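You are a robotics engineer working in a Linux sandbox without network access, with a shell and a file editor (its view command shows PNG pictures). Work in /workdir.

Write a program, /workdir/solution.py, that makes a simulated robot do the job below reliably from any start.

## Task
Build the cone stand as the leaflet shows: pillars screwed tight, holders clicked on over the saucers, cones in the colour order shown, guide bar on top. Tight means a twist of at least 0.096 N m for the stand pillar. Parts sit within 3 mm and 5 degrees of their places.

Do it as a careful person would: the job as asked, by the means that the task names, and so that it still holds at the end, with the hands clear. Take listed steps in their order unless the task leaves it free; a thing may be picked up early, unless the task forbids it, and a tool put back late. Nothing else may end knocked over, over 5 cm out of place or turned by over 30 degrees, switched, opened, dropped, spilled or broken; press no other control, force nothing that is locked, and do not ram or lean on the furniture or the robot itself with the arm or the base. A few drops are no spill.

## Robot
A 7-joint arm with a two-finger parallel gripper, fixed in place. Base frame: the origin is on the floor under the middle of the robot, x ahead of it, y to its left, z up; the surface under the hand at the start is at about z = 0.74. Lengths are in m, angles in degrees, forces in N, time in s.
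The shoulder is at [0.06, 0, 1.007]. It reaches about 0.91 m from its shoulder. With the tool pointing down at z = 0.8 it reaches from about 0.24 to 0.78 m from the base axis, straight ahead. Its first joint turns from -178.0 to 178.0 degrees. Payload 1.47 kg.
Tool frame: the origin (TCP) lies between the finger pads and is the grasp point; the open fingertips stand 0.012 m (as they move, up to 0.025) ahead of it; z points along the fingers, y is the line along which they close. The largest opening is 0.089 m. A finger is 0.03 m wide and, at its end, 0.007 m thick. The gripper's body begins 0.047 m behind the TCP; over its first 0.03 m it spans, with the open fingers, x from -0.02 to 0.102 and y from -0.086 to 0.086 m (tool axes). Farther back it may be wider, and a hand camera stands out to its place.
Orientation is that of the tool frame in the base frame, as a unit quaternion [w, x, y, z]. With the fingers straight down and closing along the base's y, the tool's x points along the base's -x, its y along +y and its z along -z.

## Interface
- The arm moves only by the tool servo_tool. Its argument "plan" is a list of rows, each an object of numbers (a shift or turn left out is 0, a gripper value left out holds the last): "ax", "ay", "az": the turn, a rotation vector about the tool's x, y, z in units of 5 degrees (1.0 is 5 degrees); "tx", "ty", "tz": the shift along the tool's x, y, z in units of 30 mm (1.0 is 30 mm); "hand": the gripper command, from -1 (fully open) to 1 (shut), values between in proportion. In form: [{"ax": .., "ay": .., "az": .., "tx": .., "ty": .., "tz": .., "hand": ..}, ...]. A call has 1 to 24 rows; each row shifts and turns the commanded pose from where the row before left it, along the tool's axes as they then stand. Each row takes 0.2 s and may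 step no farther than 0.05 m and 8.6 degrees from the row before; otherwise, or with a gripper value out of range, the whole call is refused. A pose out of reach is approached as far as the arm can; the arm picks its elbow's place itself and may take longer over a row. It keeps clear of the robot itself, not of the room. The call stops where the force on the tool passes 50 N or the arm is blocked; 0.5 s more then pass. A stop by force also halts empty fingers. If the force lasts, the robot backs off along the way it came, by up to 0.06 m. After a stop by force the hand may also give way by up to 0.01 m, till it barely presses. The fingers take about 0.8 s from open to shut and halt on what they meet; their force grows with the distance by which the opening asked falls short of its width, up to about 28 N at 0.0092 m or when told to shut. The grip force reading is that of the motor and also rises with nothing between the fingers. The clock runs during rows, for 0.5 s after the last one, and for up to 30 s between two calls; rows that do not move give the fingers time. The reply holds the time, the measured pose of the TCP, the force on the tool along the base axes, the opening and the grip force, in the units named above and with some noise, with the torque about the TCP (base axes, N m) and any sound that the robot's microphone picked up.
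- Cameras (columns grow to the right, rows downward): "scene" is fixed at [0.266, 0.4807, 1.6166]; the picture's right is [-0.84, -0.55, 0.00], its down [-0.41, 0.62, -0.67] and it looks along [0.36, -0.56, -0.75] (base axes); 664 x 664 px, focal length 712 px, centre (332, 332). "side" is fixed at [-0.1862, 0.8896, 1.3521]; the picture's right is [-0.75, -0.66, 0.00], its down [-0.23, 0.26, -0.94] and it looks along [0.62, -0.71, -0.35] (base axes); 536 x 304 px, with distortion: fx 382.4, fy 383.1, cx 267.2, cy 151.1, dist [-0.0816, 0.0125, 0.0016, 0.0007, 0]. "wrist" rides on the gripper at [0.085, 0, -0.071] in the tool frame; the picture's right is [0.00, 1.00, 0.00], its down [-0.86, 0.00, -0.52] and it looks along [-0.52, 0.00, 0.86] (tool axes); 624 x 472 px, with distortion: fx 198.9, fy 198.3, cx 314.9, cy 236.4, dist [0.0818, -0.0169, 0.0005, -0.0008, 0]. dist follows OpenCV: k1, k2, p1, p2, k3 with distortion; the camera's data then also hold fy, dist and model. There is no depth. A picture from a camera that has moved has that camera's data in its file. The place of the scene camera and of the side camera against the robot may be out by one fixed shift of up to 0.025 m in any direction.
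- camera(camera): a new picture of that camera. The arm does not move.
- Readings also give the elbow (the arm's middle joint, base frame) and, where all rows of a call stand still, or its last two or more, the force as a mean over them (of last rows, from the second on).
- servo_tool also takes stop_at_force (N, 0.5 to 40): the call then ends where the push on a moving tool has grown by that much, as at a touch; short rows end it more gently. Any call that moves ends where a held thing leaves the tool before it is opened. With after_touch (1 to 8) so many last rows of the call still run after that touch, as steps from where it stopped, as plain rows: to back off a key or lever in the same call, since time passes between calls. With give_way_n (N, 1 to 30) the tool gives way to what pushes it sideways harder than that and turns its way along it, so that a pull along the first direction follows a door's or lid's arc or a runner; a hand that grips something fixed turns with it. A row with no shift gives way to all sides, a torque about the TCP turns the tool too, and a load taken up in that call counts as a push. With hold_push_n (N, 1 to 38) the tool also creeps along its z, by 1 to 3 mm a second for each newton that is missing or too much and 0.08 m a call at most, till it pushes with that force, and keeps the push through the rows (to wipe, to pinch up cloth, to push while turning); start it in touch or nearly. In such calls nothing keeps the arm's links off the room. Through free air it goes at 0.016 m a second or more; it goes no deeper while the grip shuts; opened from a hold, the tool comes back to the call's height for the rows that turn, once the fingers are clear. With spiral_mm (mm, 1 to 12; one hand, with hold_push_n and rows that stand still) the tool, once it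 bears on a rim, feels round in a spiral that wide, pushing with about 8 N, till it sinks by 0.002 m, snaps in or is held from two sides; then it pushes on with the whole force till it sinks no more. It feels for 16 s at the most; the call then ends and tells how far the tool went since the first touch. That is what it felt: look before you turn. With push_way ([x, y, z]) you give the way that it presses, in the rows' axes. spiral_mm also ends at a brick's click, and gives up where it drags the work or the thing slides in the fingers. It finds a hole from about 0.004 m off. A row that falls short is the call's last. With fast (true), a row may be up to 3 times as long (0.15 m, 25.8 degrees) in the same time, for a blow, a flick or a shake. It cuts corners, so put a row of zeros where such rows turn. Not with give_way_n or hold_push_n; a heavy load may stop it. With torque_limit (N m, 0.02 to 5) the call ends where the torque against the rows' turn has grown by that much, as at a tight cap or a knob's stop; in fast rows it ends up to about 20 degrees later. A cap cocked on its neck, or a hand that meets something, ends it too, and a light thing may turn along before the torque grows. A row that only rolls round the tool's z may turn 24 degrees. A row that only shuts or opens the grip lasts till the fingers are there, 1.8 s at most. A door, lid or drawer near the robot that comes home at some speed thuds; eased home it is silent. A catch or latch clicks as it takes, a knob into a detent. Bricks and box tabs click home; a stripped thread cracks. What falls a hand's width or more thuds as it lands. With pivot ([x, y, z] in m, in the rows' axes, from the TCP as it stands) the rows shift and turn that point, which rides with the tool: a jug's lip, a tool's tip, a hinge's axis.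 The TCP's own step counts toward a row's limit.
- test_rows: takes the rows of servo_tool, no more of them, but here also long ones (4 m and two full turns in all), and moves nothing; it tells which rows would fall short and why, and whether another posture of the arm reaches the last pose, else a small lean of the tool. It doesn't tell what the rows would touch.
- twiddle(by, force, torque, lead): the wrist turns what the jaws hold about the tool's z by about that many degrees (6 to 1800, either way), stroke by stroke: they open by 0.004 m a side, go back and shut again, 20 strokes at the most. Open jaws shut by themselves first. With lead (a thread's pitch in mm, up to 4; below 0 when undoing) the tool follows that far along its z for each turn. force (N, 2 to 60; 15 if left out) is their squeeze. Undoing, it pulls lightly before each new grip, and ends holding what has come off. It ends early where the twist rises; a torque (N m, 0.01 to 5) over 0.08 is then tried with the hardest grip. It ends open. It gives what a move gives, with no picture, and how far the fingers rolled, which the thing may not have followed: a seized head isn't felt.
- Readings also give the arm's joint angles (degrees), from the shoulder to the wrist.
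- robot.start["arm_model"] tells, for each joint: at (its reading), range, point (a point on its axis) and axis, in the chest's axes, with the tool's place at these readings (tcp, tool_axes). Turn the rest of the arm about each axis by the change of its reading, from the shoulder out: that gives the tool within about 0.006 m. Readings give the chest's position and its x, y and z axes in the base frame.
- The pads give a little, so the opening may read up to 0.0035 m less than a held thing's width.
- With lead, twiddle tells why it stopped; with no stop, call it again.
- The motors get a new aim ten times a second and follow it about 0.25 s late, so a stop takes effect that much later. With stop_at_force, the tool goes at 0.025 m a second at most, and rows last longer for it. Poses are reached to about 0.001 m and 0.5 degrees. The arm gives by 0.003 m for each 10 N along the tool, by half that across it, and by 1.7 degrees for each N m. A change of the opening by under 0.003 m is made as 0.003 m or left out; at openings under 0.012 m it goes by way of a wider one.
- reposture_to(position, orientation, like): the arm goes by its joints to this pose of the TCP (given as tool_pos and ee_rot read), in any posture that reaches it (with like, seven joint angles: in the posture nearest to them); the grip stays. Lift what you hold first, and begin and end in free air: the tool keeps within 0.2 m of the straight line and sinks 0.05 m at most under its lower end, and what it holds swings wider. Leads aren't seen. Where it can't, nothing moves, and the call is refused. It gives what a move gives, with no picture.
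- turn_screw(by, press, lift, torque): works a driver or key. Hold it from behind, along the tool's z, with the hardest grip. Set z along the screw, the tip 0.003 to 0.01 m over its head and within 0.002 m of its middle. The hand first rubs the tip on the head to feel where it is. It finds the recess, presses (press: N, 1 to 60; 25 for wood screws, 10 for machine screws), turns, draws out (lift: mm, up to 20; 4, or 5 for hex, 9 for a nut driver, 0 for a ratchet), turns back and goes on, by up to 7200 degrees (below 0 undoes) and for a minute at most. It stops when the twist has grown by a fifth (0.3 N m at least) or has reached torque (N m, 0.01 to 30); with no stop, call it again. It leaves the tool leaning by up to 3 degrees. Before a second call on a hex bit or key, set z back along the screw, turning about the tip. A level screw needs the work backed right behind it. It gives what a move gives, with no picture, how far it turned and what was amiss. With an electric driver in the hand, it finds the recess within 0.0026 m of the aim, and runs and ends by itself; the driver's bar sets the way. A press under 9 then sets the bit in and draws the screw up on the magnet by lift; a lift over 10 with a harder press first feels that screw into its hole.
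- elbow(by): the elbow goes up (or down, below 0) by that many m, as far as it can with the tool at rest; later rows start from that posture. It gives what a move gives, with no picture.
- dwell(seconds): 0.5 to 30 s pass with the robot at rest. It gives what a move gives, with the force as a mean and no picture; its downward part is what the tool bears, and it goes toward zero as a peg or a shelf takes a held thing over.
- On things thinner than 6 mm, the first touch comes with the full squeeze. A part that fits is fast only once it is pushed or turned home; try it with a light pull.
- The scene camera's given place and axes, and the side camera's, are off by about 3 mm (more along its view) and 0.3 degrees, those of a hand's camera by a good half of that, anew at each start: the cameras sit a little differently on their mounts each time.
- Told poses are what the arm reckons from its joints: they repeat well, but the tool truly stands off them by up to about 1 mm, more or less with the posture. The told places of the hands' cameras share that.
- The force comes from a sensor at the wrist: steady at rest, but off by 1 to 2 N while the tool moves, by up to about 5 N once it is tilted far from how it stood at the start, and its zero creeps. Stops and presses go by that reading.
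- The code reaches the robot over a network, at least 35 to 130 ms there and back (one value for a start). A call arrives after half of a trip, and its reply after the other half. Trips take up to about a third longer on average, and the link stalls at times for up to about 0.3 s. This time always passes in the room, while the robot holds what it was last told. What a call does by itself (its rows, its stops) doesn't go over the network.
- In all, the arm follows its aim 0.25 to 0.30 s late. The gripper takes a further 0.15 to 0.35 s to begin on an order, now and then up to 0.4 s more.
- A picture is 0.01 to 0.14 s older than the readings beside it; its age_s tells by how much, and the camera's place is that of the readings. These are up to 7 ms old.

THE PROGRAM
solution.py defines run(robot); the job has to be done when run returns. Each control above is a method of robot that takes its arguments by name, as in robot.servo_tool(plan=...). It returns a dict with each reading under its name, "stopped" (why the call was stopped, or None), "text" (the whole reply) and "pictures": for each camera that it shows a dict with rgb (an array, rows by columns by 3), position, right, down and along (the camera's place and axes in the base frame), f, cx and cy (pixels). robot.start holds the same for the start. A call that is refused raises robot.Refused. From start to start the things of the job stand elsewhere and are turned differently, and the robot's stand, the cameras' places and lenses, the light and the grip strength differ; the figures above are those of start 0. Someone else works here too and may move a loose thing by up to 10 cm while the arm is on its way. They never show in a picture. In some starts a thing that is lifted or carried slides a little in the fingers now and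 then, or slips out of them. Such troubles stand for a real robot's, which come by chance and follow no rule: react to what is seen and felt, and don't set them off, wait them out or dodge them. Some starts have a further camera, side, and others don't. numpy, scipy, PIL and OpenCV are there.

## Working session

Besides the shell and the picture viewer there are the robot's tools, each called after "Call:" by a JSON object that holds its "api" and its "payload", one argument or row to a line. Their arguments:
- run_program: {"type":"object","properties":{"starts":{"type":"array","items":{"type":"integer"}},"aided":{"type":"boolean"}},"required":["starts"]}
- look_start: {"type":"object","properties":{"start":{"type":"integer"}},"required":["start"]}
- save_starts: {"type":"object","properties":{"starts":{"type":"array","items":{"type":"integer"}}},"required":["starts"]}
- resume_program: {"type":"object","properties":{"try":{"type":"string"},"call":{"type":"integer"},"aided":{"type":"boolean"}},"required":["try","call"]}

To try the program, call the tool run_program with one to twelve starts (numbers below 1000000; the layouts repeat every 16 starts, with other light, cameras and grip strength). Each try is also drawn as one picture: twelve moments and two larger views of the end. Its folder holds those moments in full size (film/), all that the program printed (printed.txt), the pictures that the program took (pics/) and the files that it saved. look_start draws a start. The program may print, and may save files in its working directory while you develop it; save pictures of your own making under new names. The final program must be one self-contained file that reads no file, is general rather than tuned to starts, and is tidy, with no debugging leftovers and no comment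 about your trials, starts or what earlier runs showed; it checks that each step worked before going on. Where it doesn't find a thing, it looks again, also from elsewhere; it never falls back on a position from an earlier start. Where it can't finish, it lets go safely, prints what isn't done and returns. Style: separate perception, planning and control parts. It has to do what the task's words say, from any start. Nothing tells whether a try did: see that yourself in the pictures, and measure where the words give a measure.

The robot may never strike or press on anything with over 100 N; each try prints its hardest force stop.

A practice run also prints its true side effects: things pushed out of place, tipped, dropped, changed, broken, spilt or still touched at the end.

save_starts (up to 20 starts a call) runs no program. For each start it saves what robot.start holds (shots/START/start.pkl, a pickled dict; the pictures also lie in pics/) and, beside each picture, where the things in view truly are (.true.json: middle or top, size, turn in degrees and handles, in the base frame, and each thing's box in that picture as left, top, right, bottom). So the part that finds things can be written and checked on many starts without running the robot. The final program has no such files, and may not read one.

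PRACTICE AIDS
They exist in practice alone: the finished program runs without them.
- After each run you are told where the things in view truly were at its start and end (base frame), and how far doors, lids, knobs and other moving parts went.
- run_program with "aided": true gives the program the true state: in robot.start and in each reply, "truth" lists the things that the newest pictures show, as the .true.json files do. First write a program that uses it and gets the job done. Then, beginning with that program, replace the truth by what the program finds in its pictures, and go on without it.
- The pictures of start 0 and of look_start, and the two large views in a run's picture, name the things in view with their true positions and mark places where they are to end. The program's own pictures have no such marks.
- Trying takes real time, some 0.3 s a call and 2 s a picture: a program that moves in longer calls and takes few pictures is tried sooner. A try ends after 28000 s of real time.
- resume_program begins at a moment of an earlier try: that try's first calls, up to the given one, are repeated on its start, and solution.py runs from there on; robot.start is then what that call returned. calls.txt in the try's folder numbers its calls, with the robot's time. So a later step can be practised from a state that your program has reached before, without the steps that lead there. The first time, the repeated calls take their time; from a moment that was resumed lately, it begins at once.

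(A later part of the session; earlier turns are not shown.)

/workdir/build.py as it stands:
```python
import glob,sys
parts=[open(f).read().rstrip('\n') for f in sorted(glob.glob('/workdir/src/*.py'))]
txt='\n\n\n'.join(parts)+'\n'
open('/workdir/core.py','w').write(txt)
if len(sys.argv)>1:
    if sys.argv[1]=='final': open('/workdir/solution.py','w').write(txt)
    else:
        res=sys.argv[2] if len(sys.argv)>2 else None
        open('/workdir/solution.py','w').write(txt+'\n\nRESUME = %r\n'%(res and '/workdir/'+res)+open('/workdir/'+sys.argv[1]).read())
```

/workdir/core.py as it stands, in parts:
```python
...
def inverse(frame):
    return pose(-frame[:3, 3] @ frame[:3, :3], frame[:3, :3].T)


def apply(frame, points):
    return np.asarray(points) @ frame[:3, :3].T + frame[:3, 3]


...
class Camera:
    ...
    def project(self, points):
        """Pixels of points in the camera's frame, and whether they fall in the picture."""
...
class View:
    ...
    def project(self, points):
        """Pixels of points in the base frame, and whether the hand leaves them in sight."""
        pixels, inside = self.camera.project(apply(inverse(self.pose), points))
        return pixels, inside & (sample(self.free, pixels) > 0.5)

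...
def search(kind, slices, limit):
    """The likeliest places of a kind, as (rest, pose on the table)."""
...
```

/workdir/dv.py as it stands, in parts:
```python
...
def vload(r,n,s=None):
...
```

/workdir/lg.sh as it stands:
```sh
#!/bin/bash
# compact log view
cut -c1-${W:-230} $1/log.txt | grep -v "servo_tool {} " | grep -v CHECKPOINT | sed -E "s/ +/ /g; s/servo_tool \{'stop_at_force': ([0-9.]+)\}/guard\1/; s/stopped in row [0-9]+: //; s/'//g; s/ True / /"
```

```bash
cd /workdir; cat > e30.py <<'E'
import re,glob,numpy as np
for r in sorted(glob.glob('runs/02[0124]_*')):
    prev=None
    for l in open(r+'/log.txt'):
        if 'PICK' in l: prev=None; pk=l.strip()[:110]
        m=re.search(r'(v\d+) held s(\S+) (.*?) m\S+ err \[(.*?)\] tilt (\d+)/(\d+).*<- +\[(.*?)\] tilt (\d+)/(\d+)',l)
        if m:
            a=np.array(m[4].split(),float); b=np.array(m[7].split(),float)
            if np.abs(a).max()>2.2 or np.abs(b).max()>2.6 or abs(int(m[5])-int(m[6]))>3 or abs(int(m[8])-int(m[9]))>3:
                print(r[5:],l.split()[0],m[1],m[3],'s'+m[2],'after',a,m[5]+'/'+m[6],'before',b,m[8])
E
python e30.py | cut -c1-150
```

```text
020_start1 226 v64 holder s0.22 after [-1.9  1.8 -2.3] 3/0 before [-0.6  0.2  0.5] 0
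020_start1 228 v65 holder s0.23 after [-2.1  0.5 -2.3] 0/3 before [-2.1  0.5 -2.3] 0
020_start1 232 v66 holder s0.23 after [-2.5  0.1 -2.7] 0/3 before [-2.5  0.1 -2.7] 0
020_start2 100 v33 saucer s0.24 after [ 2.4 -0.5  0.2] 0/0 before [ 2.5 -0.5  0.1] 0
020_start7 226 v67 holder s0.25 after [-2.3  1.7 -2.7] 3/0 before [-0.5 -0.6  0.1] 0
020_start7 229 v68 holder s0.22 after [-2.5 -0.7 -2.3] 0/3 before [-2.5 -0.8 -2.3] 0
020_start7 231 v69 holder s0.22 after [-2.3 -1.1 -2.2] 0/3 before [-2.3 -1.2 -2.2] 0
021_start0 128 v37 saucer s0.33 after [-0.4  0.7  0.4] 18/18 before [ 0.4 -1.4 -3.2] 18
021_start0 169 v49 holder s0.25 after [-1.  -1.1 -2.9] 3/0 before [0.6 0.1 0.2] 0
021_start0 171 v50 holder s0.26 after [-0.9 -2.1 -2.5] 1/3 before [-0.9 -2.2 -2.5] 1
021_start2 77 v26 saucer s0.28 after [ 2.6 -0.9  1.4] 2/0 before [ 1.6 -0.3  0.5] 0
021_start2 80 v27 saucer s0.27 after [ 2.3 -1.1  0.9] 0/2 before [ 2.2 -1.2  0.8] 0
021_start2 139 v43 saucer s0.30 after [ 1.6 -0.5 -0.6] 6/0 before [2.1 0.7 0.1] 7
021_start2 142 v44 saucer s0.25 after [ 0.8 -0.9 -0.9] 0/6 before [ 0.8 -0.9 -0.8] 0
021_start2 144 v45 saucer s0.26 after [ 0.9 -0.4 -0.3] 0/6 before [ 0.8 -0.4 -0.3] 0
021_start3 167 v48 holder s0.24 after [-1.6 -0.4 -3.2] 2/0 before [ 0.3 -0.2 -0.1] 0
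021_start3 170 v49 holder s0.25 after [ 1.  -0.9 -2.8] 0/2 before [ 1.  -0.9 -2.8] 0
021_start3 174 v50 holder s0.26 after [ 0.9 -1.1 -2.7] 0/2 before [ 0.9 -1.1 -2.7] 0
021_start3 381 v98 red cone s0.51 after [1.3 0.4 2.2] 101/96 before [0.4 0.1 0.7] 96
021_start3 384 v99 red cone s0.53 after [-0.   0.2  2.2] 96/90 before [0.1 0.2 2.2] 96
021_start3 386 v100 red cone s0.52 after [-0.1  0.5  2.5] 96/90 before [-0.1  0.6  2.5] 96
021_start7 146 v43 holder s0.20 after [-2.9 -2.5  0.7] 97/96 before [-1.5 -1.1  0.1] 96
021_start7 149 v44 holder s0.21 after [-0.3 -0.6 -2.6] 0/2 before [-0.1 -0.7 -2.6] 0
021_start7 217 v59 holder s0.27 after [-2.4  1.6 -2.7] 2/0 before [-0.8 -0.3  0.2] 0
021_start7 220 v60 holder s0.22 after [-2.8 -1.3 -2. ] 0/2 before [-2.8 -1.4 -1.9] 0
021_start7 222 v61 holder s0.22 after [-2.9 -1.3 -1.9] 0/2 before [-2.9 -1.3 -1.8] 0
021_start7 382 v101 yellow cone s0.26 after [ 1.8  0.8 -2. ] 78/83 before [-1.3  2.1  4.7] 76
021_start7 385 v102 yellow cone s0.26 after [ 3.3 -2.4  1.1] 0/6 before [ 3.3 -2.5  1.2] 0
021_start7 387 v103 yellow cone s0.26 after [ 3.4 -1.8  0.9] 0/5 before [ 3.3 -1.8  1. ] 0
022_start0 143 v45 saucer s0.20 after [ 2.4  1.2 -3.5] 6/16 before [ 2.4  1.1 -3.5] 6
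022_start0 146 v46 saucer s0.22 after [ 1.6  1.3 -3.5] 1/10 before [ 1.6  1.3 -3.5] 0
022_start0 150 v47 saucer s0.21 after [ 1.7  2.  -3.6] 1/10 before [ 1.7  1.9 -3.7] 0
022_start0 191 v56 holder s0.25 after [-2.4  0.9 -2.8] 2/0 before [-0.6  0.4  0.2] 0
022_start0 194 v57 holder s0.24 after [ 1.7 -1.6 -3.1] 0/3 before [ 1.7 -1.6 -3. ] 0
022_start0 196 v58 holder s0.21 after [ 1.5 -1.8 -2.7] 0/2 before [ 1.4 -1.8 -2.7] 0
022_start4 172 v49 holder s0.24 after [ 0.3 -1.  -1.5] 0/4 before [ 0.5 -0.9 -1.5] 0
022_start4 242 v65 holder s0.21 after [-2.3 -0.8 -2.9] 0/3 before [-2.3 -0.9 -2.9] 0
022_start4 244 v66 holder s0.21 after [-1.7 -0.3 -2.9] 0/3 before [-1.7 -0.4 -2.9] 0
022_start4 295 v75 holder s0.11 after [ 1.5 -2.4 -2.3] 95/96 before [-0.2 -0.7 -0.8] 96
022_start4 298 v76 holder s0.27 after [-2.2 -4.3 -0.2] 9/2 before [-0.5 -1.7  2.5] 0
022_start4 300 v77 holder s0.25 after [-3.  -5.1 -2.3] 3/10 before [-2.3 -4.2 -0.1] 0
022_start4 335 v88 holder s0.24 after [-1.7  0.9 -3.6] 3/1 before [-0.5 -0.4 -0.8] 0
022_start4 337 v89 holder s0.25 after [-1.2  1.4 -3.4] 0/3 before [-1.3  1.4 -3.3] 0
024_start10 48 v18 pillar s0.25 after [ 1.  -0.2 23.9] 0/0 before [ 1.  0. 24.] 0
024_start10 50 v19 pillar s0.27 after [ 1.1  0.5 24.7] 0/0 before [ 1.1  0.6 24.7] 0
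024_start10 54 v20 pillar s0.24 after [ 0.8 -0.1  6.2] 0/1 before [ 0.8 -0.   6.2] 0
024_start10 67 v21 pillar s0.26 after [ 0.  -0.9  3.3] 17/18 before [-0.5 -0.9  4.2] 18
024_start10 69 v22 pillar s0.33 after [ 0.4 -0.2  3.7] 17/17 before [ 0.5 -0.4  3.7] 17
024_start10 71 v23 pillar s0.30 after [0.6 1.  3.2] 17/18 before [0.6 0.9 3.2] 17
024_start10 73 v24 pillar s0.29 after [1.5 0.1 3.3] 0/1 before [1.5 0.1 3.3] 0
024_start10 77 v25 pillar s0.23 after [2.1 0.6 3.6] 0/0 before [2.1 0.6 3.6] 0
024_start10 90 v26 pillar s0.32 after [-2.   1.2  3. ] 16/15 before [ 1.4 -1.9  4. ] 17
024_start10 92 v27 pillar s0.33 after [-1.8 -0.   2.9] 16/15 before [-1.7  0.   2.9] 16
024_start10 94 v28 pillar s0.33 after [-2.  -1.2  2.9] 16/15 before [-2.1 -1.1  2.9] 16
024_start10 96 v29 pillar s0.29 after [-1.3  0.4  3.9] 0/1 before [-1.3  0.4  3.9] 0
024_start10 98 v30 pillar s0.24 after [-1.  -0.5  4. ] 0/1 before [-1.  -0.5  3.9] 0
024_start10 219 v64 saucer s0.27 after [-0.7  0.3 -0.6] 19/160 before [-0.7  0.3 -0.7] 19
024_start10 222 v65 saucer s0.23 after [ 0.2  0.7 -0. ] 0/179 before [ 0.2  0.7 -0.1] 0
024_start10 225 v66 saucer s0.22 after [ 0.1  0.5 -0.2] 0/179 before [ 0.1  0.5 -0.2] 0
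024_start10 373 v99 holder s0.33 after [-0.3 -0.1  1.7] 6/1 before [ 0.4  0.8 -0.4] 0
024_start10 395 v103 holder s0.26 after [-1.9 -1.2 -3.4] 2/0 before [-0.7  0.3 -0.6] 0
024_start10 397 v104 holder s0.27 after [-1.7 -1.4 -3.2] 0/3 before [-1.8 -1.4 -3.2] 0
024_start11 220 v63 holder s0.30 after [ 0.5 -2.4 -0.1] 0/0 before [ 0.5 -2.3 -0.1] 0
024_start11 300 v83 holder s0.22 after [ 0.5 -0.3 -1.9] 5/0 before [-0.5 -0.2 -0.1] 1
024_start11 303 v84 holder s0.23 after [-0.9 -0.5 -1.9] 0/5 before [-0.9 -0.5 -1.8] 0
024_start11 305 v85 holder s0.23 after [-0.3 -0.5 -1.1] 0/5 before [-0.3 -0.5 -1.1] 0
024_start5 50 v15 pillar s0.28 after [ 3.1 -1.3 -0.5] 25/22 before [ 3.2 -1.3 -0.5] 24
024_start5 332 v90 holder s0.22 after [ 1.5 -0.4  2.2] 96/106 before [ 1.1 -0.4  4.3] 96
024_start5 334 v91 holder s0.21 after [ 1.2 -1.2  2.4] 96/105 before [ 1.2 -1.3  2.4] 96
024_start5 338 v92 holder s0.20 after [ 0.8 -1.6  2.7] 96/105 before [ 0.8 -1.5  2.7] 96
024_start8 157 v44 holder s0.22 after [ 0.8 -2.2  3. ] 95/96 before [ 0.2 -1.3 -0.1] 96
024_start8 160 v45 holder s0.23 after [ 0.7 -0.5  2.5] 120/121 before [ 0.5 -0.5  2.5] 120
024_start8 162 v46 holder s0.25 after [1.  0.5 2.8] 120/121 before [1.  0.4 2.8] 120
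024_start8 164 v47 holder s0.27 after [0.1 0.5 2.6] 120/121 before [0.1 0.4 2.6] 120
024_start8 172 v50 holder s0.26 after [0.8 0.5 3. ] 120/121 before [0.7 0.5 3. ] 120
024_start8 175 v51 holder s0.27 after [ 0.7 -0.7  2.5] 120/121 before [ 0.7 -0.7  2.5] 120
024_start8 182 v54 holder s0.25 after [0.7 0.1 2.8] 120/121 before [0.7 0.1 2.8] 120
024_start8 184 v55 holder s0.25 after [1.2 0.5 2.3] 121/121 before [1.1 0.5 2.4] 121
024_start8 186 v56 holder s0.27 after [0.4 1.5 2.8] 120/120 before [0.4 1.5 2.8] 120
024_start8 190 v57 holder s0.27 after [ 1.  -0.5  2.5] 121/121 before [ 1.  -0.5  2.5] 120
024_start8 192 v58 holder s0.26 after [1.1 0.4 2.7] 121/121 before [1.1 0.4 2.7] 121
024_start8 206 v64 holder s0.27 after [1.  0.5 2.3] 121/121 before [1.  0.5 2.4] 121
024_start8 244 v77 holder s0.34 after [-1.3  2.6  2.6] 96/96 before [-0.6 -0.4 -0.5] 96
024_start8 248 v78 holder s0.32 after [ 1.7 -1.6  3.7] 90/90 before [ 1.8 -1.7  3.7] 90
024_start9 104 v31 saucer s0.23 after [ 1.  -0.5 -0.4] 4/0 before [ 1.2 -0.6 -0.6] 4
024_start9 107 v32 saucer s0.23 after [ 1.1 -0.3  0.3] 0/4 before [ 1.2 -0.5  0.1] 0
024_start9 110 v33 saucer s0.25 after [0.9 0.5 0.6] 0/4 before [1.  0.4 0.5] 0
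```

```bash
cd /workdir; ls runs/024_start8 | grep -v pkl; ls runs/024_start8/film; W=200 ./lg.sh runs/024_start8 | awk '$1>=148' | grep -E "PICK|TROUBLE|STOCK|left the|thud|guard" | cut -c1-200
```

```text
calls.txt
film
film.png
joints.txt
log.txt
pics
printed.txt
solution.py
00_0s.png
01_19s.png
02_55s.png
03_76s.png
04_105s.png
05_220s.png
06_323s.png
07_408s.png
08_484s.png
09_574s.png
10_679s.png
11_768s.png
 154 494.1 guard4.0 [0.5623, -0.2895, 0.7757] F [0.0, 0.3, 0.2] w 0.0505 J2 36 J3 -14 J7 28 
 157 496.9 TROUBLE there is no room to put the holder down as it is held
 164 507.6 STOCK missing [] lea0.45 pil0.43 con0.48 bas0.27 sau0.44 sau0.38 sau0.36 pil0.38 pil0.41 bar0.49 hol0.40 hol0.39 red0.56 tea0.36 yel0.44 hol0.19
 164 507.6 TROUBLE there is no room to put the holder down as it is held
 172 528.3 STOCK missing [] lea0.45 pil0.43 con0.48 bas0.27 sau0.44 sau0.38 sau0.36 pil0.38 pil0.41 bar0.50 hol0.44 hol0.42 red0.50 tea0.31 yel0.45 hol0.20
 172 528.3 TROUBLE there is no room to put the holder down as it is held
 179 545.0 STOCK missing [] lea0.45 pil0.43 con0.48 bas0.27 sau0.44 sau0.38 sau0.36 pil0.38 pil0.41 bar0.47 hol0.42 hol0.41 red0.56 tea0.34 yel0.44 hol0.20
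 179 545.0 TROUBLE there is no room to put the holder down as it is held
 186 562.2 STOCK missing [] lea0.45 pil0.43 con0.48 bas0.27 sau0.44 sau0.38 sau0.36 pil0.38 pil0.41 bar0.48 hol0.39 hol0.35 red0.56 tea0.33 yel0.45 hol0.20
 186 562.2 TROUBLE there is no room to put the holder down as it is held
 194 581.1 STOCK missing [] lea0.45 pil0.43 con0.48 bas0.27 sau0.44 sau0.38 sau0.36 pil0.38 pil0.41 bar0.49 hol0.46 hol0.42 red0.50 tea0.31 yel0.44 hol0.22
 194 581.1 TROUBLE there is no room to put the holder down as it is held
 201 597.7 STOCK missing [] lea0.45 pil0.43 con0.48 bas0.27 sau0.44 sau0.38 sau0.36 pil0.38 pil0.41 bar0.47 hol0.46 hol0.44 red0.56 tea0.34 yel0.43 hol0.22
 201 597.7 TROUBLE there is no room to put the holder down as it is held
 208 614.4 STOCK missing [] lea0.45 pil0.43 con0.48 bas0.27 sau0.44 sau0.38 sau0.36 pil0.38 pil0.41 bar0.47 hol0.40 hol0.39 red0.55 tea0.35 yel0.43 hol0.22
 208 614.4 TROUBLE there is no room to put the holder down as it is held
 216 633.6 STOCK missing [] lea0.45 pil0.43 con0.48 bas0.27 sau0.44 sau0.38 sau0.36 pil0.38 pil0.41 bar0.49 hol0.48 hol0.43 red0.52 tea0.33 yel0.46 hol0.26
 216 633.6 TROUBLE there is no room to put the holder down as it is held
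 218 644.9 TROUBLE a move was stopped: the held thing left the tool; the commanded pose is now the measured one
 231 665.7 STOCK missing [] lea0.45 pil0.43 con0.48 bas0.27 sau0.44 sau0.38 sau0.36 pil0.38 pil0.41 bar0.39 hol0.38 hol0.38 hol0.18 red0.56 tea0.35 yel0.43
 231 665.7 PICK holder [ 0.506 -0.202 0.754] rest cost 5.7 lean 6 w 0.050
 241 687.8 guard4.0 [0.5033, -0.2023, 0.7684] F [-0.4, 0.2, 0.0] w 0.07 J2 21 J3 -12 J7 -135 
 244 691.1 TROUBLE there is no room to put the holder down as it is held
 249 701.4 TROUBLE a move was stopped: the held thing left the tool; the commanded pose is now the measured one
 262 726.2 STOCK missing [holder] lea0.45 pil0.43 con0.48 bas0.27 sau0.44 sau0.38 sau0.36 pil0.38 pil0.41 bar0.47 hol0.40 hol0.38 red0.57 tea0.38 yel0.45
 262 726.2 PICK holder [ 0.406 -0.157 0.754] rest cost 3.5 lean 44 w 0.031
 269 745.6 guard4.0 [0.4016, -0.1659, 0.7716] F [-0.1, -0.1, -0.2] w 0.0508 J2 17 J3 -2 J7 30 
 273 752.3 TROUBLE a move was stopped: the held thing left the tool; the commanded pose is now the measured one
 275 759.2 TROUBLE the holder slipped out of the fingers
 276 762.1 guard4.0 [0.3436, -0.3105, 0.7866] F [0.3, 0.2, 0.8] w 0.0 J2 21 J3 13 J7 -32 TOUCH
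```

View /workdir/start0/pics/000_scene.png

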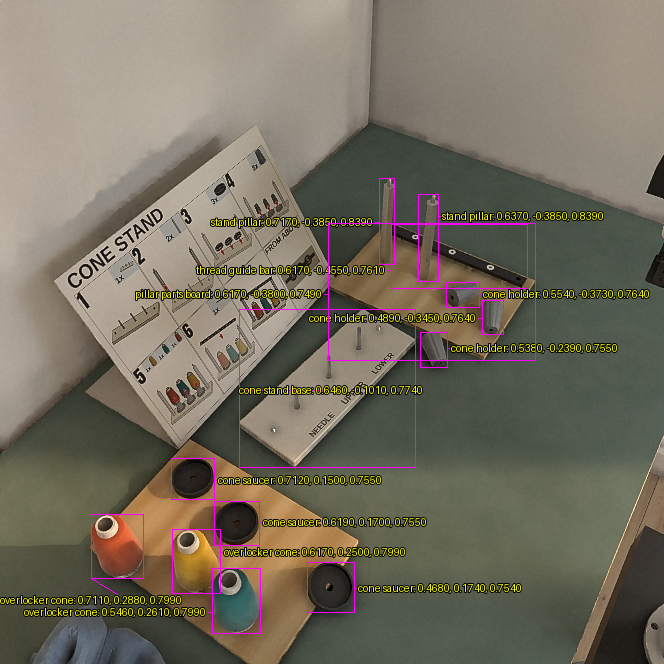

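```bash
cd /workdir; W=220 ./lg.sh runs/024_start10 | awk '$1>=28 && $1<=112' | grep -v "track base" | cut -c1-200
```

```text
 28 70.1 v12 held s0.29 pillar m0.34 err [-0.8 -0. -0.2] tilt 0/0 <- [-0.7 -0.1 -0.2] tilt 0/0
 30 74.7 v13 held s0.28 pillar m0.35 err [-0.7 0.3 -0.3] tilt 0/0 <- [-0.7 0.2 -0.3] tilt 0/0
 32 76.0 v14 held s0.24 pillar m0.32 err [-1. 0. -0.5] tilt 0/0 <- [-1. 0. -0.6] tilt 0/0
 33 78.1 guard4.0 [0.4439, 0.0931, 0.9066] F [0.1, -0.1, -0.2] w 0.0168 J2 -10 J3 3 J7 -6 TOUCH
 33 78.1 lowered, left 8.2 mm, xy off [-0.4 0. ]
 35 142.3 twiddle {by: 1800, force: 15, torque: 0.13, lead: 1.25} [0.4439, 0.0926, 0.9042] F [0.0, 0.0, 0.0] w 0.0261 J2 -10 J3 18 J7 152 fingers rolled: 1060.0 | strokes: 7
 36 185.1 twiddle {by: 1800, force: 15, torque: 0.13, lead: 1.25} [0.4444, 0.093, 0.9022] F [0.0, -0.1, 0.5] w 0.0264 J2 -9 J3 5 J7 -12 fingers rolled: 363.0 | strokes: 5 | stopped: the twist at the w
 38 187.0 PICK pillar [ 0.72 -0.242 0.839] mount cost 0.5 lean 7 w 0.017
 41 193.6 v16 refine pillar m0.37 err [-0.6 -0.1 0. ] tilt 0/0
 43 195.5 v17 refine pillar m0.40 err [-0.8 -0.1 0.1] tilt 0/0
 45 200.0 guard4.0 [0.7203, -0.242, 0.8938] F [0.2, 0.2, 0.2] w 0.0373 J2 48 J3 -7 J7 -24 
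 45 200.0 lowered, left -0.3 mm, xy off [0.1 0.1]
 48 202.9 v18 held s0.25 pillar m0.29 err [ 1. -0.2 23.9] tilt 0/0 <- [ 1. 0. 24.] tilt 0/0
 50 206.9 v19 held s0.27 pillar m0.36 err [ 1.1 0.5 24.7] tilt 0/0 <- [ 1.1 0.6 24.7] tilt 0/0
 54 210.1 v20 held s0.24 pillar m0.28 err [ 0.8 -0.1 6.2] tilt 0/1 <- [ 0.8 -0. 6.2] tilt 0/1
 58 214.2 guard4.0 [0.7008, 0.1111, 0.9154] F [0.2, -0.2, 0.6] w 0.0168 J2 32 J3 -3 J7 6 TOUCH
 58 214.2 lowered, left 17.9 mm, xy off [1.4 0.2]
 59 222.8 servo_tool {hold_push_n: 8.0, spiral_mm: 4} [0.7004, 0.1117, 0.91] F [1.1, -0.2, 0.8] w 0.0168 J2 32 J3 -3 J7 6 the tool went since the first touch: [-0.0005, 0.0003, -0.0052] | it 
 60 224.2 servo_tool {hold_push_n: 1.0} [0.7004, 0.1117, 0.91] F [0.6, -0.2, -0.1] w 0.0168 J2 33 J3 -3 J7 6 
 61 225.4 guard4.0 [0.7005, 0.1117, 0.91] F [0.1, -0.1, 0.5] w 0.0168 J2 33 J3 -3 J7 6 TOUCH
 61 225.4 lowered, left 12.5 mm, xy off [0.1 0. ]
 62 242.7 servo_tool {hold_push_n: 8.0, spiral_mm: 4} [0.6986, 0.1098, 0.9096] F [5.6, 0.5, 4.8] w 0.0172 J2 31 J3 -3 J7 6 the tool went since the first touch: [-0.0018, -0.0018, -0.0006]
 63 244.1 servo_tool {hold_push_n: 1.0} [0.6985, 0.1096, 0.9096] F [8.6, 0.9, -0.3] w 0.0172 J2 31 J3 -3 J7 6 
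 64 245.3 guard4.0 [0.6986, 0.1096, 0.9096] F [1.0, 0.1, 0.5] w 0.0168 J2 31 J3 -3 J7 6 TOUCH
 64 245.3 lowered, left 12.1 mm, xy off [0.1 0. ]
 64 245.3 TROUBLE the pillar did not go on
 67 251.5 v21 held s0.26 pillar m0.34 err [ 0. -0.9 3.3] tilt 17/18 <- [-0.5 -0.9 4.2] tilt 18/18
 69 254.5 v22 held s0.33 pillar m0.42 err [ 0.4 -0.2 3.7] tilt 17/17 <- [ 0.5 -0.4 3.7] tilt 17/17
 71 258.8 v23 held s0.30 pillar m0.33 err [0.6 1. 3.2] tilt 17/18 <- [0.6 0.9 3.2] tilt 17/18
 71 258.8 STOCK missing [] lea0.23 pil0.49 con0.48 bas0.32 pil0.32 bar0.47 sau0.65 sau0.61 sau0.39 hol0.43 hol0.38 hol0.37 red0.44 tea0.45 yel0.44 pil0.33
 73 268.9 v24 held s0.29 pillar m0.42 err [1.5 0.1 3.3] tilt 0/1 <- [1.5 0.1 3.3] tilt 0/1
 77 272.1 v25 held s0.23 pillar m0.32 err [2.1 0.6 3.6] tilt 0/0 <- [2.1 0.6 3.6] tilt 0/0
 80 275.7 guard4.0 [0.6961, 0.1093, 0.9137] F [0.2, 0.3, 0.1] w 0.0168 J2 31 J3 -2 J7 3 TOUCH
 80 275.7 lowered, left 15.2 mm, xy off [0.3 0.3]
 81 292.9 servo_tool {hold_push_n: 8.0, spiral_mm: 4} [0.6973, 0.11, 0.9123] F [-0.9, -1.6, 6.8] w 0.0168 J2 31 J3 -2 J7 5 the tool went since the first touch: [0.0008, 0.0004, -0.0012]
 82 294.3 servo_tool {hold_push_n: 1.0} [0.6958, 0.1109, 0.9124] F [0.2, -0.3, 0.9] w 0.0168 J2 31 J3 -2 J7 4 
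 83 295.5 guard4.0 [0.6961, 0.1107, 0.9124] F [0.8, -0.4, 0.6] w 0.0168 J2 31 J3 -2 J7 4 TOUCH
 83 295.5 lowered, left 13.9 mm, xy off [ 0.3 -0.2]
 84 312.8 servo_tool {hold_push_n: 8.0, spiral_mm: 4} [0.6963, 0.1118, 0.9112] F [-0.4, -2.8, 7.7] w 0.0168 J2 31 J3 -2 J7 6 the tool went since the first touch: [-0.0001, 0.0011, -0.0012]
 85 314.2 servo_tool {hold_push_n: 1.0} [0.6952, 0.1131, 0.9112] F [1.0, -0.5, 0.7] w 0.0168 J2 31 J3 -2 J7 4 
 86 315.5 guard4.0 [0.6953, 0.113, 0.9112] F [0.6, -0.4, 0.6] w 0.0168 J2 31 J3 -2 J7 4 TOUCH
 86 315.5 lowered, left 12.7 mm, xy off [ 0.1 -0.1]
 86 315.5 TROUBLE the pillar did not go on
 90 323.9 v26 held s0.32 pillar m0.39 err [-2. 1.2 3. ] tilt 16/15 <- [ 1.4 -1.9 4. ] tilt 17/15
 92 326.9 v27 held s0.33 pillar m0.37 err [-1.8 -0. 2.9] tilt 16/15 <- [-1.7 0. 2.9] tilt 16/15
 94 331.1 v28 held s0.33 pillar m0.39 err [-2. -1.2 2.9] tilt 16/15 <- [-2.1 -1.1 2.9] tilt 16/15
 94 331.1 STOCK missing [red cone] lea0.23 pil0.49 con0.48 bas0.49 pil0.32 bar0.52 sau0.68 sau0.54 sau0.41 hol0.43 hol0.38 hol0.36 tea0.49 yel0.45 pil0.39
 96 340.5 v29 held s0.29 pillar m0.40 err [-1.3 0.4 3.9] tilt 0/1 <- [-1.3 0.4 3.9] tilt 0/1
 98 342.0 v30 held s0.24 pillar m0.32 err [-1. -0.5 4. ] tilt 0/1 <- [-1. -0.5 3.9] tilt 0/1
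 99 343.7 guard4.0 [0.6999, 0.1092, 0.9138] F [0.5, 0.0, 0.3] w 0.0168 J2 31 J3 -1 J7 3 TOUCH
 99 343.7 lowered, left 15.8 mm, xy off [ 0.6 -0.2]
 100 357.3 servo_tool {hold_push_n: 8.0, spiral_mm: 4} [0.7013, 0.1088, 0.9076] F [-0.1, 0.7, 0.9] w 0.0168 J2 32 J3 -1 J7 3 the tool went since the first touch: [0.0011, -0.0008, -0.0062] | i
 101 358.7 servo_tool {hold_push_n: 1.0} [0.7013, 0.1088, 0.9076] F [-0.2, 0.5, -0.1] w 0.0168 J2 32 J3 -1 J7 3 
 102 360.0 guard4.0 [0.7013, 0.1088, 0.9076] F [-0.1, 0.4, 0.4] w 0.0168 J2 32 J3 -1 J7 3 TOUCH
 102 360.0 lowered, left 9.6 mm, xy off [0. 0.]
 109 372.0 guard4.0 [0.6983, 0.1086, 0.9061] F [0.1, -0.1, -0.2] w 0.0383 J2 39 J3 -0 J7 0 
 109 372.0 lowered, left 0.1 mm, xy off [ 0.3 -0. ]
 110 434.8 twiddle {by: 1800, force: 15, torque: 0.13, lead: 1.25} [0.6988, 0.1091, 0.9029] F [-0.3, -0.1, -0.1] w 0.0264 J2 41 J3 -26 J7 162 fingers rolled: 1070.0 | strokes: 7
 111 469.6 twiddle {by: 1800, force: 15, torque: 0.13, lead: 1.25} [0.6988, 0.1087, 0.9012] F [-0.3, 0.0, -0.1] w 0.0264 J2 40 J3 -16 J7 108 fingers rolled: 310.0 | strokes: 4 | stopped: the twist at 
```

```bash
cd /workdir; W=220 ./lg.sh runs/024_start5 | awk '$1>=38 && $1<=150' | grep -v "track base" | cut -c1-200
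```

```text
 38 87.8 v14 held s0.29 pillar m0.41 err [ 0.6 -0.6 0.6] tilt 0/0 <- [ 0.6 -0.6 0.7] tilt 0/0
 41 91.5 guard4.0 [0.6822, -0.0471, 0.9102] F [0.3, 0.0, 0.0] w 0.0169 J2 32 J3 0 J7 1 TOUCH
 41 91.5 lowered, left 13.0 mm, xy off [0. 0.4]
 42 108.8 servo_tool {hold_push_n: 8.0, spiral_mm: 4} [0.6831, -0.0472, 0.9089] F [-1.7, -1.5, 6.0] w 0.0169 J2 33 J3 -0 J7 2 the tool went since the first touch: [0.0006, 0.0001, -0.0013]
 43 110.2 servo_tool {hold_push_n: 1.0} [0.6829, -0.0454, 0.9093] F [0.0, -0.3, 0.5] w 0.0169 J2 33 J3 0 J7 1 
 44 111.4 guard4.0 [0.683, -0.0456, 0.9093] F [-0.1, -0.7, 0.2] w 0.0169 J2 33 J3 0 J7 1 TOUCH
 44 111.4 lowered, left 12.1 mm, xy off [ 0.1 -0.2]
 45 128.7 servo_tool {hold_push_n: 8.0, spiral_mm: 4} [0.6836, -0.0448, 0.9078] F [-0.7, -2.1, 7.2] w 0.0169 J2 33 J3 0 J7 2 the tool went since the first touch: [0.0001, 0.0007, -0.0013]
 46 130.1 servo_tool {hold_push_n: 1.0} [0.6815, -0.0432, 0.9077] F [-0.3, 0.0, 0.1] w 0.0169 J2 33 J3 0 J7 1 
 47 131.3 guard4.0 [0.6817, -0.0434, 0.9077] F [-0.2, 0.0, 0.4] w 0.0169 J2 32 J3 0 J7 1 TOUCH
 47 131.3 lowered, left 10.5 mm, xy off [ 0.2 -0.2]
 47 131.3 TROUBLE the pillar did not go on
 50 136.6 v15 held s0.28 pillar m0.29 err [ 3.1 -1.3 -0.5] tilt 25/22 <- [ 3.2 -1.3 -0.5] tilt 24/22
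 52 139.6 v16 held s0.43 pillar m0.55 err [0.3 0.6 0.9] tilt 22/22 <- [ 2.4 1. -0.6] tilt 25/22
 54 142.6 v17 held s0.23 pillar m0.29 err [0.2 0.8 0.6] tilt 22/22 <- [0.2 0.8 0.6] tilt 22/22
 54 142.6 STOCK missing [pillar] lea0.53 pil0.54 con0.43 bas0.45 bar0.50 sau0.65 sau0.44 sau0.43 hol0.40 hol0.32 hol0.31 red0.56 tea0.49 yel0.40 pil0.29
 57 155.5 v18 held s0.33 pillar m0.46 err [1.1 0.2 0.5] tilt 0/0 <- [1.1 0.2 0.5] tilt 0/0
 59 156.8 v19 held s0.29 pillar m0.39 err [ 0.6 -0. 0.3] tilt 0/0 <- [ 0.6 -0. 0.3] tilt 0/0
 60 158.9 guard4.0 [0.6822, -0.0481, 0.9036] F [0.6, -0.3, -1.5] w 0.0169 J2 31 J3 -3 J7 -0 TOUCH
 60 158.9 lowered, left 8.7 mm, xy off [ 1.1 -0.8]
 69 172.6 guard4.0 [0.6818, -0.0478, 0.9046] F [-0.3, -0.2, 0.1] w 0.0392 J2 33 J3 -3 J7 -1 
 69 172.6 lowered, left -1.4 mm, xy off [-0.3 0.1]
 70 235.7 twiddle {by: 1800, force: 15, torque: 0.13, lead: 1.25} [0.683, -0.0482, 0.9006] F [0.0, 0.2, 0.2] w 0.0263 J2 37 J3 -30 J7 159 fingers rolled: 1070.0 | strokes: 7
 71 271.1 twiddle {by: 1800, force: 15, torque: 0.13, lead: 1.25} [0.6825, -0.0488, 0.9002] F [-0.1, -0.3, 0.1] w 0.0263 J2 34 J3 -20 J7 104 fingers rolled: 309.0 | strokes: 4 | stopped: the twist at 
 73 273.0 TROUBLE no part for the next step is found within reach
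 86 296.9 STOCK missing [] lea0.53 pil0.54 con0.43 bas0.34 pil0.39 bar0.52 sau0.64 sau0.55 sau0.43 hol0.40 hol0.38 hol0.36 red0.53 tea0.52 yel0.43 pil0.36
 86 296.9 PICK pillar [ 0.718 -0.384 0.839] mount cost 1.6 lean 20 w 0.017
 88 310.5 reposture_to {} [0.4038, -0.2412, 1.0604] F [-0.3, -0.3, 0.3] w 0.0263 J2 -12 J3 -2 J7 0 
 91 315.7 v28 refine pillar m0.40 err [0.4 0.2 0. ] tilt 0/0
 93 317.2 v29 refine pillar m0.40 err [0.4 0.1 0. ] tilt 0/0
 96 322.7 guard4.0 [0.7178, -0.3846, 0.8934] F [-0.4, -0.2, -0.1] w 0.0371 J2 53 J3 -5 J7 35 
 96 322.7 lowered, left -0.6 mm, xy off [0.4 0.3]
 99 325.6 v30 held s0.23 pillar m0.30 err [ 0. -0.7 -0.7] tilt 0/0 <- [ 0.2 -0.6 -0.7] tilt 1/0
 100 328.9 TROUBLE a move was stopped: the held thing left the tool; the commanded pose is now the measured one
 113 352.3 STOCK missing [] lea0.53 pil0.54 con0.43 bas0.34 pil0.39 bar0.47 sau0.63 sau0.57 sau0.41 hol0.36 hol0.35 hol0.30 red0.54 tea0.49 yel0.46 pil0.38
 113 352.3 PICK pillar [ 0.56 -0.289 0.839] mount cost 0.0 lean 0 w 0.017
 116 365.4 v37 refine pillar m0.35 err [ 0.3 -0.3 0.1] tilt 0/0
 118 367.3 v38 refine pillar m0.35 err [ 0.2 -0.3 0.1] tilt 0/0
 122 373.6 guard4.0 [0.5607, -0.2886, 0.8943] F [-0.3, -0.2, -0.3] w 0.0367 J2 25 J3 -9 J7 -31 
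 122 373.6 lowered, left 0.2 mm, xy off [ 0.4 -0.3]
 125 376.6 v39 held s0.31 pillar m0.33 err [0.2 0.3 0.7] tilt 0/0 <- [0.2 0.3 0.8] tilt 0/0
 127 381.2 v40 held s0.23 pillar m0.31 err [ 0.4 -0.1 -0.3] tilt 0/0 <- [ 0.3 -0.1 -0.3] tilt 0/0
 131 384.3 v41 held s0.23 pillar m0.30 err [0.6 0.1 0.5] tilt 0/0 <- [0.6 0.1 0.5] tilt 0/0
 132 386.4 guard4.0 [0.4285, -0.0236, 0.9062] F [-0.4, -0.1, -1.5] w 0.0169 J2 -15 J3 2 J7 1 TOUCH
 132 386.4 lowered, left 8.1 mm, xy off [-0.2 -0.1]
 134 450.5 twiddle {by: 1800, force: 15, torque: 0.13, lead: 1.25} [0.4281, -0.0237, 0.9022] F [-0.4, 0.1, -0.2] w 0.0263 J2 -16 J3 17 J7 157 fingers rolled: 1060.0 | strokes: 7
 135 494.5 twiddle {by: 1800, force: 15, torque: 0.13, lead: 1.25} [0.4271, -0.0241, 0.9005] F [-0.4, 0.1, -0.4] w 0.0263 J2 -15 J3 -2 J7 -2 fingers rolled: 363.0 | strokes: 5 | stopped: the twist at 
 137 496.4 PICK saucer [0.617 0.15 0.755] mount cost 1.8 lean 7 w 0.058
 140 503.9 v43 refine saucer m0.55 err [ 0.4 0.4 -0.1] tilt 0/0
 142 505.9 v44 refine saucer m0.49 err [ 0.5 0.5 -0. ] tilt 0/0
 143 509.7 guard4.0 [0.6154, 0.1496, 0.7763] F [-0.5, 0.0, -0.2] w 0.0778 J2 31 J3 5 J7 -15 
 143 509.7 lowered, left 0.2 mm, xy off [-0.5 0. ]
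 146 513.2 v45 held s0.29 saucer m0.36 err [ 0.4 0.1 -0.6] tilt 0/0 <- [ 0.4 0.1 -0.6] tilt 0/0
 149 520.2 v46 held s0.30 saucer m0.36 err [ 0.5 0.4 -0.1] tilt 0/0 <- [ 0.5 0.3 -0.2] tilt 0/0
```

```bash
cd /workdir; cat tools.py | head -50; cat > e31.py <<'E'
from dv import *
ims=[]
for r,s,n in [(24,10,62),(24,10,63),(24,10,64),(24,10,65),(24,10,56),(24,10,57),(24,10,58),(24,10,59)]:
    v,sc,d=vload(r,n,s)
    t=sc.held or min((t for t in sc.things if t.kind.name=='saucer'),key=lambda t:np.linalg.norm(t.middle-v.tool[:3,3]))
    uv,ok=v.camera.project(apply(inverse(v.pose),apply(t.pose,t.kind.corners)))
    c=(uv.min(0)+uv.max(0))/2; h=np.ptp(uv,axis=0).max()*1.3; size=260;k=size/h
    M=np.array([[k,0,size/2-k*c[0]],[0,k,size/2-k*c[1]]]); im=cv2.warpAffine(v.rgb,M,(size,size),flags=cv2.INTER_CUBIC)
    ims.append(np.uint8(255*(im/255.)**0.6))
cv2.imwrite('v/a.png',np.vstack([np.hstack(ims[:4]),np.hstack(ims[4:])])[...,::-1])
E
python e31.py
```

```text
import numpy as np, cv2, pickle, json, glob, sys
from PIL import Image
def load(s): return pickle.load(open(f'/workdir/shots/{s}/start.pkl','rb'))
def truth(s,cam='scene'): return json.load(open(f'/workdir/shots/{s}/pics/000_{cam}.true.json'))['things']
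def save(name,rgb): Image.fromarray(np.ascontiguousarray(rgb)).save('/workdir/v/'+name+'.png')
def zoom(rgb,x0,y0,x1,y1,k): return cv2.resize(rgb[y0:y1,x0:x1],None,fx=k,fy=k,interpolation=cv2.INTER_CUBIC)
def grid(ims,n):
    h=max(i.shape[0] for i in ims); w=max(i.shape[1] for i in ims)
    R=(len(ims)+n-1)//n
    o=np.zeros((R*h,n*w,3),np.uint8)
    for k,i in enumerate(ims):
        if i.ndim==2: i=np.dstack([i]*3)
        o[k//n*h:k//n*h+i.shape[0],k%n*w:k%n*w+i.shape[1]]=i
    return o
from scipy.spatial.transform import Rotation as Rot
def qmat(q): return Rot.from_quat([q[1],q[2],q[3],q[0]]).as_matrix()
class Cam:
    def __init__(s,p):
        s.rgb=p['rgb']; s.o=np.array(p['position'],float); s.R=np.array([p['right'],p['down'],p['along']],float)
        s.K=np.array([[p['f'],0,p['cx']],[0,p.get('fy',p['f']),p['cy']],[0,0,1]]); s.d=np.array(p.get('dist',[0]*5),float)
    def proj(s,P):
        q=(np.reshape(P,(-1,3))-s.o)@s.R.T
        return cv2.projectPoints(q,np.zeros(3),np.zeros(3),s.K,s.d)[0].reshape(-1,2)
    def ray(s,uv):
        n=cv2.undistortPoints(np.reshape(uv,(-1,1,2)).astype(float),s.K,s.d).reshape(-1,2)
        return np.c_[n,np.ones(len(n))]@s.R
    def hit(s,uv,z):
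        r=s.ray(uv); return s.o+r*((z-s.o[2])/r[:,2])[:,None]
    def plane(s,o,ex,ey,x0,x1,y0,y1,res,ticks=0.01):
        X,Y=np.meshgrid(np.arange(x0,x1,res),np.arange(y0,y1,res))
        P=np.array(o)+X[...,None]*np.array(ex)+Y[...,None]*np.array(ey)
        uv=s.proj(P).reshape(*X.shape,2).astype(np.float32)
        im=cv2.remap(s.rgb,uv[...,0],uv[...,1],cv2.INTER_CUBIC)
        if ticks:
            for x in np.arange(np.ceil(x0/ticks),x1/ticks):
                for y in np.arange(np.ceil(y0/ticks),y1/ticks):
                    big=(x%5==0 and y%5==0)
                    cv2.circle(im,(int(round((x*ticks-x0)/res)),int(round((y*ticks-y0)/res))),3 if x==0 and y==0 else 2 if big else 1,(255,0,0) if big else (0,255,255),-1)
        return im
def pk(run,n,cam=None):
    o=pickle.load(open(glob.glob(f'/workdir/runs/{run:03d}_*/p{n:02d}.pkl')[0],'rb'))
    c=Cam(list(o['pictures'].values())[0]); c.tp=np.array(o['tool_pos']); c.tR=qmat(o['ee_rot']); c.truth=o.get('truth'); return c
def ds(s,n,run=None):
    f=sorted(glob.glob(f'/workdir/runs/{"01[6-7]" if run is None else "%03d"%run}_start{s}/p{n:02d}.pkl'))[0]
    return pickle.load(open(f,'rb'))
```

View /workdir/v/a.png

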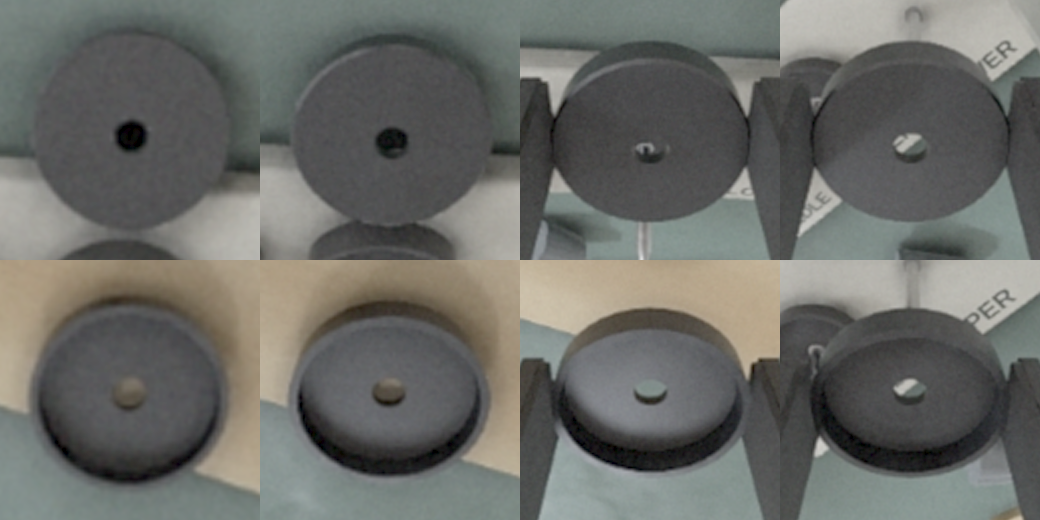

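```bash
cd /workdir; for r in runs/020_start1 runs/021_start3 runs/021_start7 runs/022_* runs/024_start11 runs/024_start5; do echo "== $r"; W=330 ./lg.sh $r | awk '/PICK bar/{f=1} f' | grep -E "spiral|lowered|seated|held|TROUBLE" | cut -c1-150 | tail -7; done; echo; grep -h spiral runs/02[0124]_*/log.txt | grep -v "w 0.01[67]" | cut -c1-200 | sed -E "s/ +/ /g"
```

```text
== runs/020_start1
 509 1109.7 lowered, left -0.6 mm, xy off [-0.5 0.4]
 512 1112.5 v158 held s0.38 bar m0.40 err [-0.1 -0.2 0.3] tilt 0/0 yaw 0.1 <- [-0.1 -0.2 0.3] tilt 0/0 yaw 0.2
 515 1120.2 v159 held s0.45 bar m0.49 err [-0.3 0.8 0.5] tilt 0/0 yaw -0.0 <- [-0.3 0.8 0.5] tilt 0/0 yaw 0.0
 518 1122.3 v160 held s0.47 bar m0.52 err [ 0.2 0.2 -0.1] tilt 0/0 yaw 0.0 <- [ 0.2 0.2 -0.1] tilt 0/0 yaw 0.0
 519 1125.3 lowered, left 3.4 mm, xy off [-0.2 -0.2]
 522 1128.3 v161 seated bar m0.57 err [-0.2 0.2 -0.2] tilt 0/0 yaw -0.0
== runs/021_start3
 436 949.5 lowered, left -0.5 mm, xy off [-0.1 -0.1]
 439 952.4 v114 held s0.36 bar m0.38 err [0.7 0.7 0.3] tilt 0/0 yaw -0.0 <- [0.6 0.6 0.3] tilt 0/0 yaw -0.2
 441 958.3 v115 held s0.44 bar m0.50 err [0.6 1.1 0.3] tilt 0/0 yaw 0.2 <- [0.5 1. 0.4] tilt 0/0 yaw 0.1
 443 959.7 v116 held s0.44 bar m0.49 err [0.2 1.2 0.6] tilt 0/0 yaw 0.2 <- [0.1 1.2 0.7] tilt 0/0 yaw 0.2
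 444 962.9 lowered, left 4.1 mm, xy off [-0. 0.6]
 447 966.0 v117 seated bar m0.59 err [ 0.1 0.7 -0.5] tilt 0/0 yaw 0.2
== runs/021_start7
 419 920.2 lowered, left -0.5 mm, xy off [-0. 0.7]
 422 923.0 v112 held s0.31 bar m0.23 err [-0.5 -0.3 -0.9] tilt 0/0 yaw 0.1 <- [-0.6 -0.2 -0.8] tilt 0/0 yaw 0.2
 424 928.4 v113 held s0.32 bar m0.26 err [ 0.1 -0.4 -0.6] tilt 0/0 yaw 0.1 <- [ 0.1 -0.5 -0.5] tilt 0/0 yaw 0.1
 427 930.6 v114 held s0.31 bar m0.25 err [-0.8 -0.4 -0.9] tilt 0/0 yaw -0.4 <- [-0.8 -0.4 -0.9] tilt 0/0 yaw -0.4
 428 933.6 lowered, left 3.2 mm, xy off [0.8 0.3]
 431 936.5 v115 seated bar m0.23 err [-0.8 -0.3 -0.2] tilt 0/0 yaw -0.4
== runs/022_start0
 385 914.0 lowered, left 0.2 mm, xy off [ 1. -0.1]
 388 917.0 v102 held s0.35 bar m0.35 err [ 0.3 0.5 -0.1] tilt 0/0 yaw 0.2 <- [ 0.4 0.4 -0.2] tilt 0/0 yaw 0.3
 391 923.8 v103 held s0.43 bar m0.49 err [ 0.3 -0. 0.6] tilt 0/0 yaw -0.3 <- [ 0.2 -0.1 0.6] tilt 0/0 yaw -0.3
 394 926.4 v104 held s0.42 bar m0.46 err [-0.1 0.4 -0.2] tilt 0/0 yaw 0.2 <- [-0.1 0.4 -0.2] tilt 0/0 yaw 0.2
 395 929.6 lowered, left 3.7 mm, xy off [-0.1 -0.7]
 398 932.7 v105 seated bar m0.50 err [ 0.7 -0.3 0.3] tilt 0/0 yaw -0.3
== runs/022_start4
 444 976.2 lowered, left 0.8 mm, xy off [1. 0.2]
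 447 979.0 v116 held s0.31 bar m0.25 err [-0.4 -0.2 0.5] tilt 0/0 yaw 0.1 <- [-0.5 -0.6 0.6] tilt 0/0 yaw -0.0
 450 986.0 v117 held s0.43 bar m0.49 err [ 0.5 -0.9 0.1] tilt 0/0 yaw -0.1 <- [ 0.3 -0.9 0.2] tilt 0/0 yaw -0.1
 452 987.5 v118 held s0.45 bar m0.50 err [ 1.3 -1.4 0.5] tilt 0/0 yaw 0.4 <- [ 1.3 -1.3 0.6] tilt 0/0 yaw 0.4
 453 990.6 lowered, left 3.6 mm, xy off [0.2 0.2]
 456 993.8 v119 seated bar m0.56 err [ 0.8 -1.2 0.1] tilt 0/0 yaw 0.4
== runs/024_start11
 385 912.3 lowered, left -0.5 mm, xy off [-0.2 -0.5]
 388 915.1 v107 held s0.35 bar m0.30 err [-1.1 -1. -0. ] tilt 0/0 yaw -0.3 <- [-1. -0.8 -0. ] tilt 0/0 yaw -0.2
 390 920.6 v108 held s0.46 bar m0.50 err [-0.2 -0.4 -0.3] tilt 0/0 yaw 0.3 <- [-0.2 -0.4 -0.3] tilt 0/0 yaw 0.3
 392 922.1 v109 held s0.43 bar m0.45 err [ 0. -0.9 -0.2] tilt 0/0 yaw 0.2 <- [ 0. -0.9 -0.2] tilt 0/0 yaw 0.2
 393 924.9 lowered, left 5.0 mm, xy off [0.2 0.1]
 396 927.9 v110 seated bar m0.56 err [ 0.3 -0.5 1.5] tilt 0/0 yaw -0.7
== runs/024_start5
 477 1123.1 TROUBLE there is no clear way for the hand
 478 1126.7 TROUBLE there is no clear way for the hand
 479 1130.4 TROUBLE there is no clear way for the hand
 480 1134.2 TROUBLE there is no clear way for the hand
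 481 1137.8 TROUBLE there is no clear way for the hand
 481 1137.8 TROUBLE there is no room to put the bar down as it is held
 482 1143.1 lowered, left 37.1 mm, xy off [-0.1 -0.1]

 123 425.0 servo_tool {'hold_push_n': 8.0, 'spiral_mm': 4} [0.6214, 0.0258, 0.7816] F [2.3, -3.1, 8.1] w 0.058 elz 1.24 J7 48 the tool went since the first touch: [-0.0024, -0.0005, -0.0014]
 146 474.8 servo_tool {'hold_push_n': 8.0, 'spiral_mm': 4} [0.6256, 0.0216, 0.7843] F [0.4, 0.8, 0.1] w 0.0576 elz 1.24 J7 59 the tool went since the first touch: [-0.0011, -0.0015, -0.0055] | s
 98 406.1 servo_tool {'hold_push_n': 8.0, 'spiral_mm': 2} [0.6211, 0.0742, 0.783] F [-0.2, 0.1, 0.9] w 0.0576 J2 34 J3 -5 J7 60 the tool went since the first touch: [-0.0027, 0.0026, -0.0042] |
 452 1060.7 servo_tool {'hold_push_n': 8.0, 'spiral_mm': 2} [0.4822, -0.0333, 0.8458] F [1.4, 0.2, 5.9] w 0.0443 J2 8 J3 -9 J7 35 the tool went since the first touch: [-0.0013, -0.0016, 0.0]
 455 1080.5 servo_tool {'hold_push_n': 8.0, 'spiral_mm': 2} [0.4818, -0.0331, 0.8458] F [3.9, -0.8, 6.7] w 0.0443 J2 8 J3 -9 J7 35 the tool went since the first touch: [-0.0004, 0.0001, 0.0001]
```

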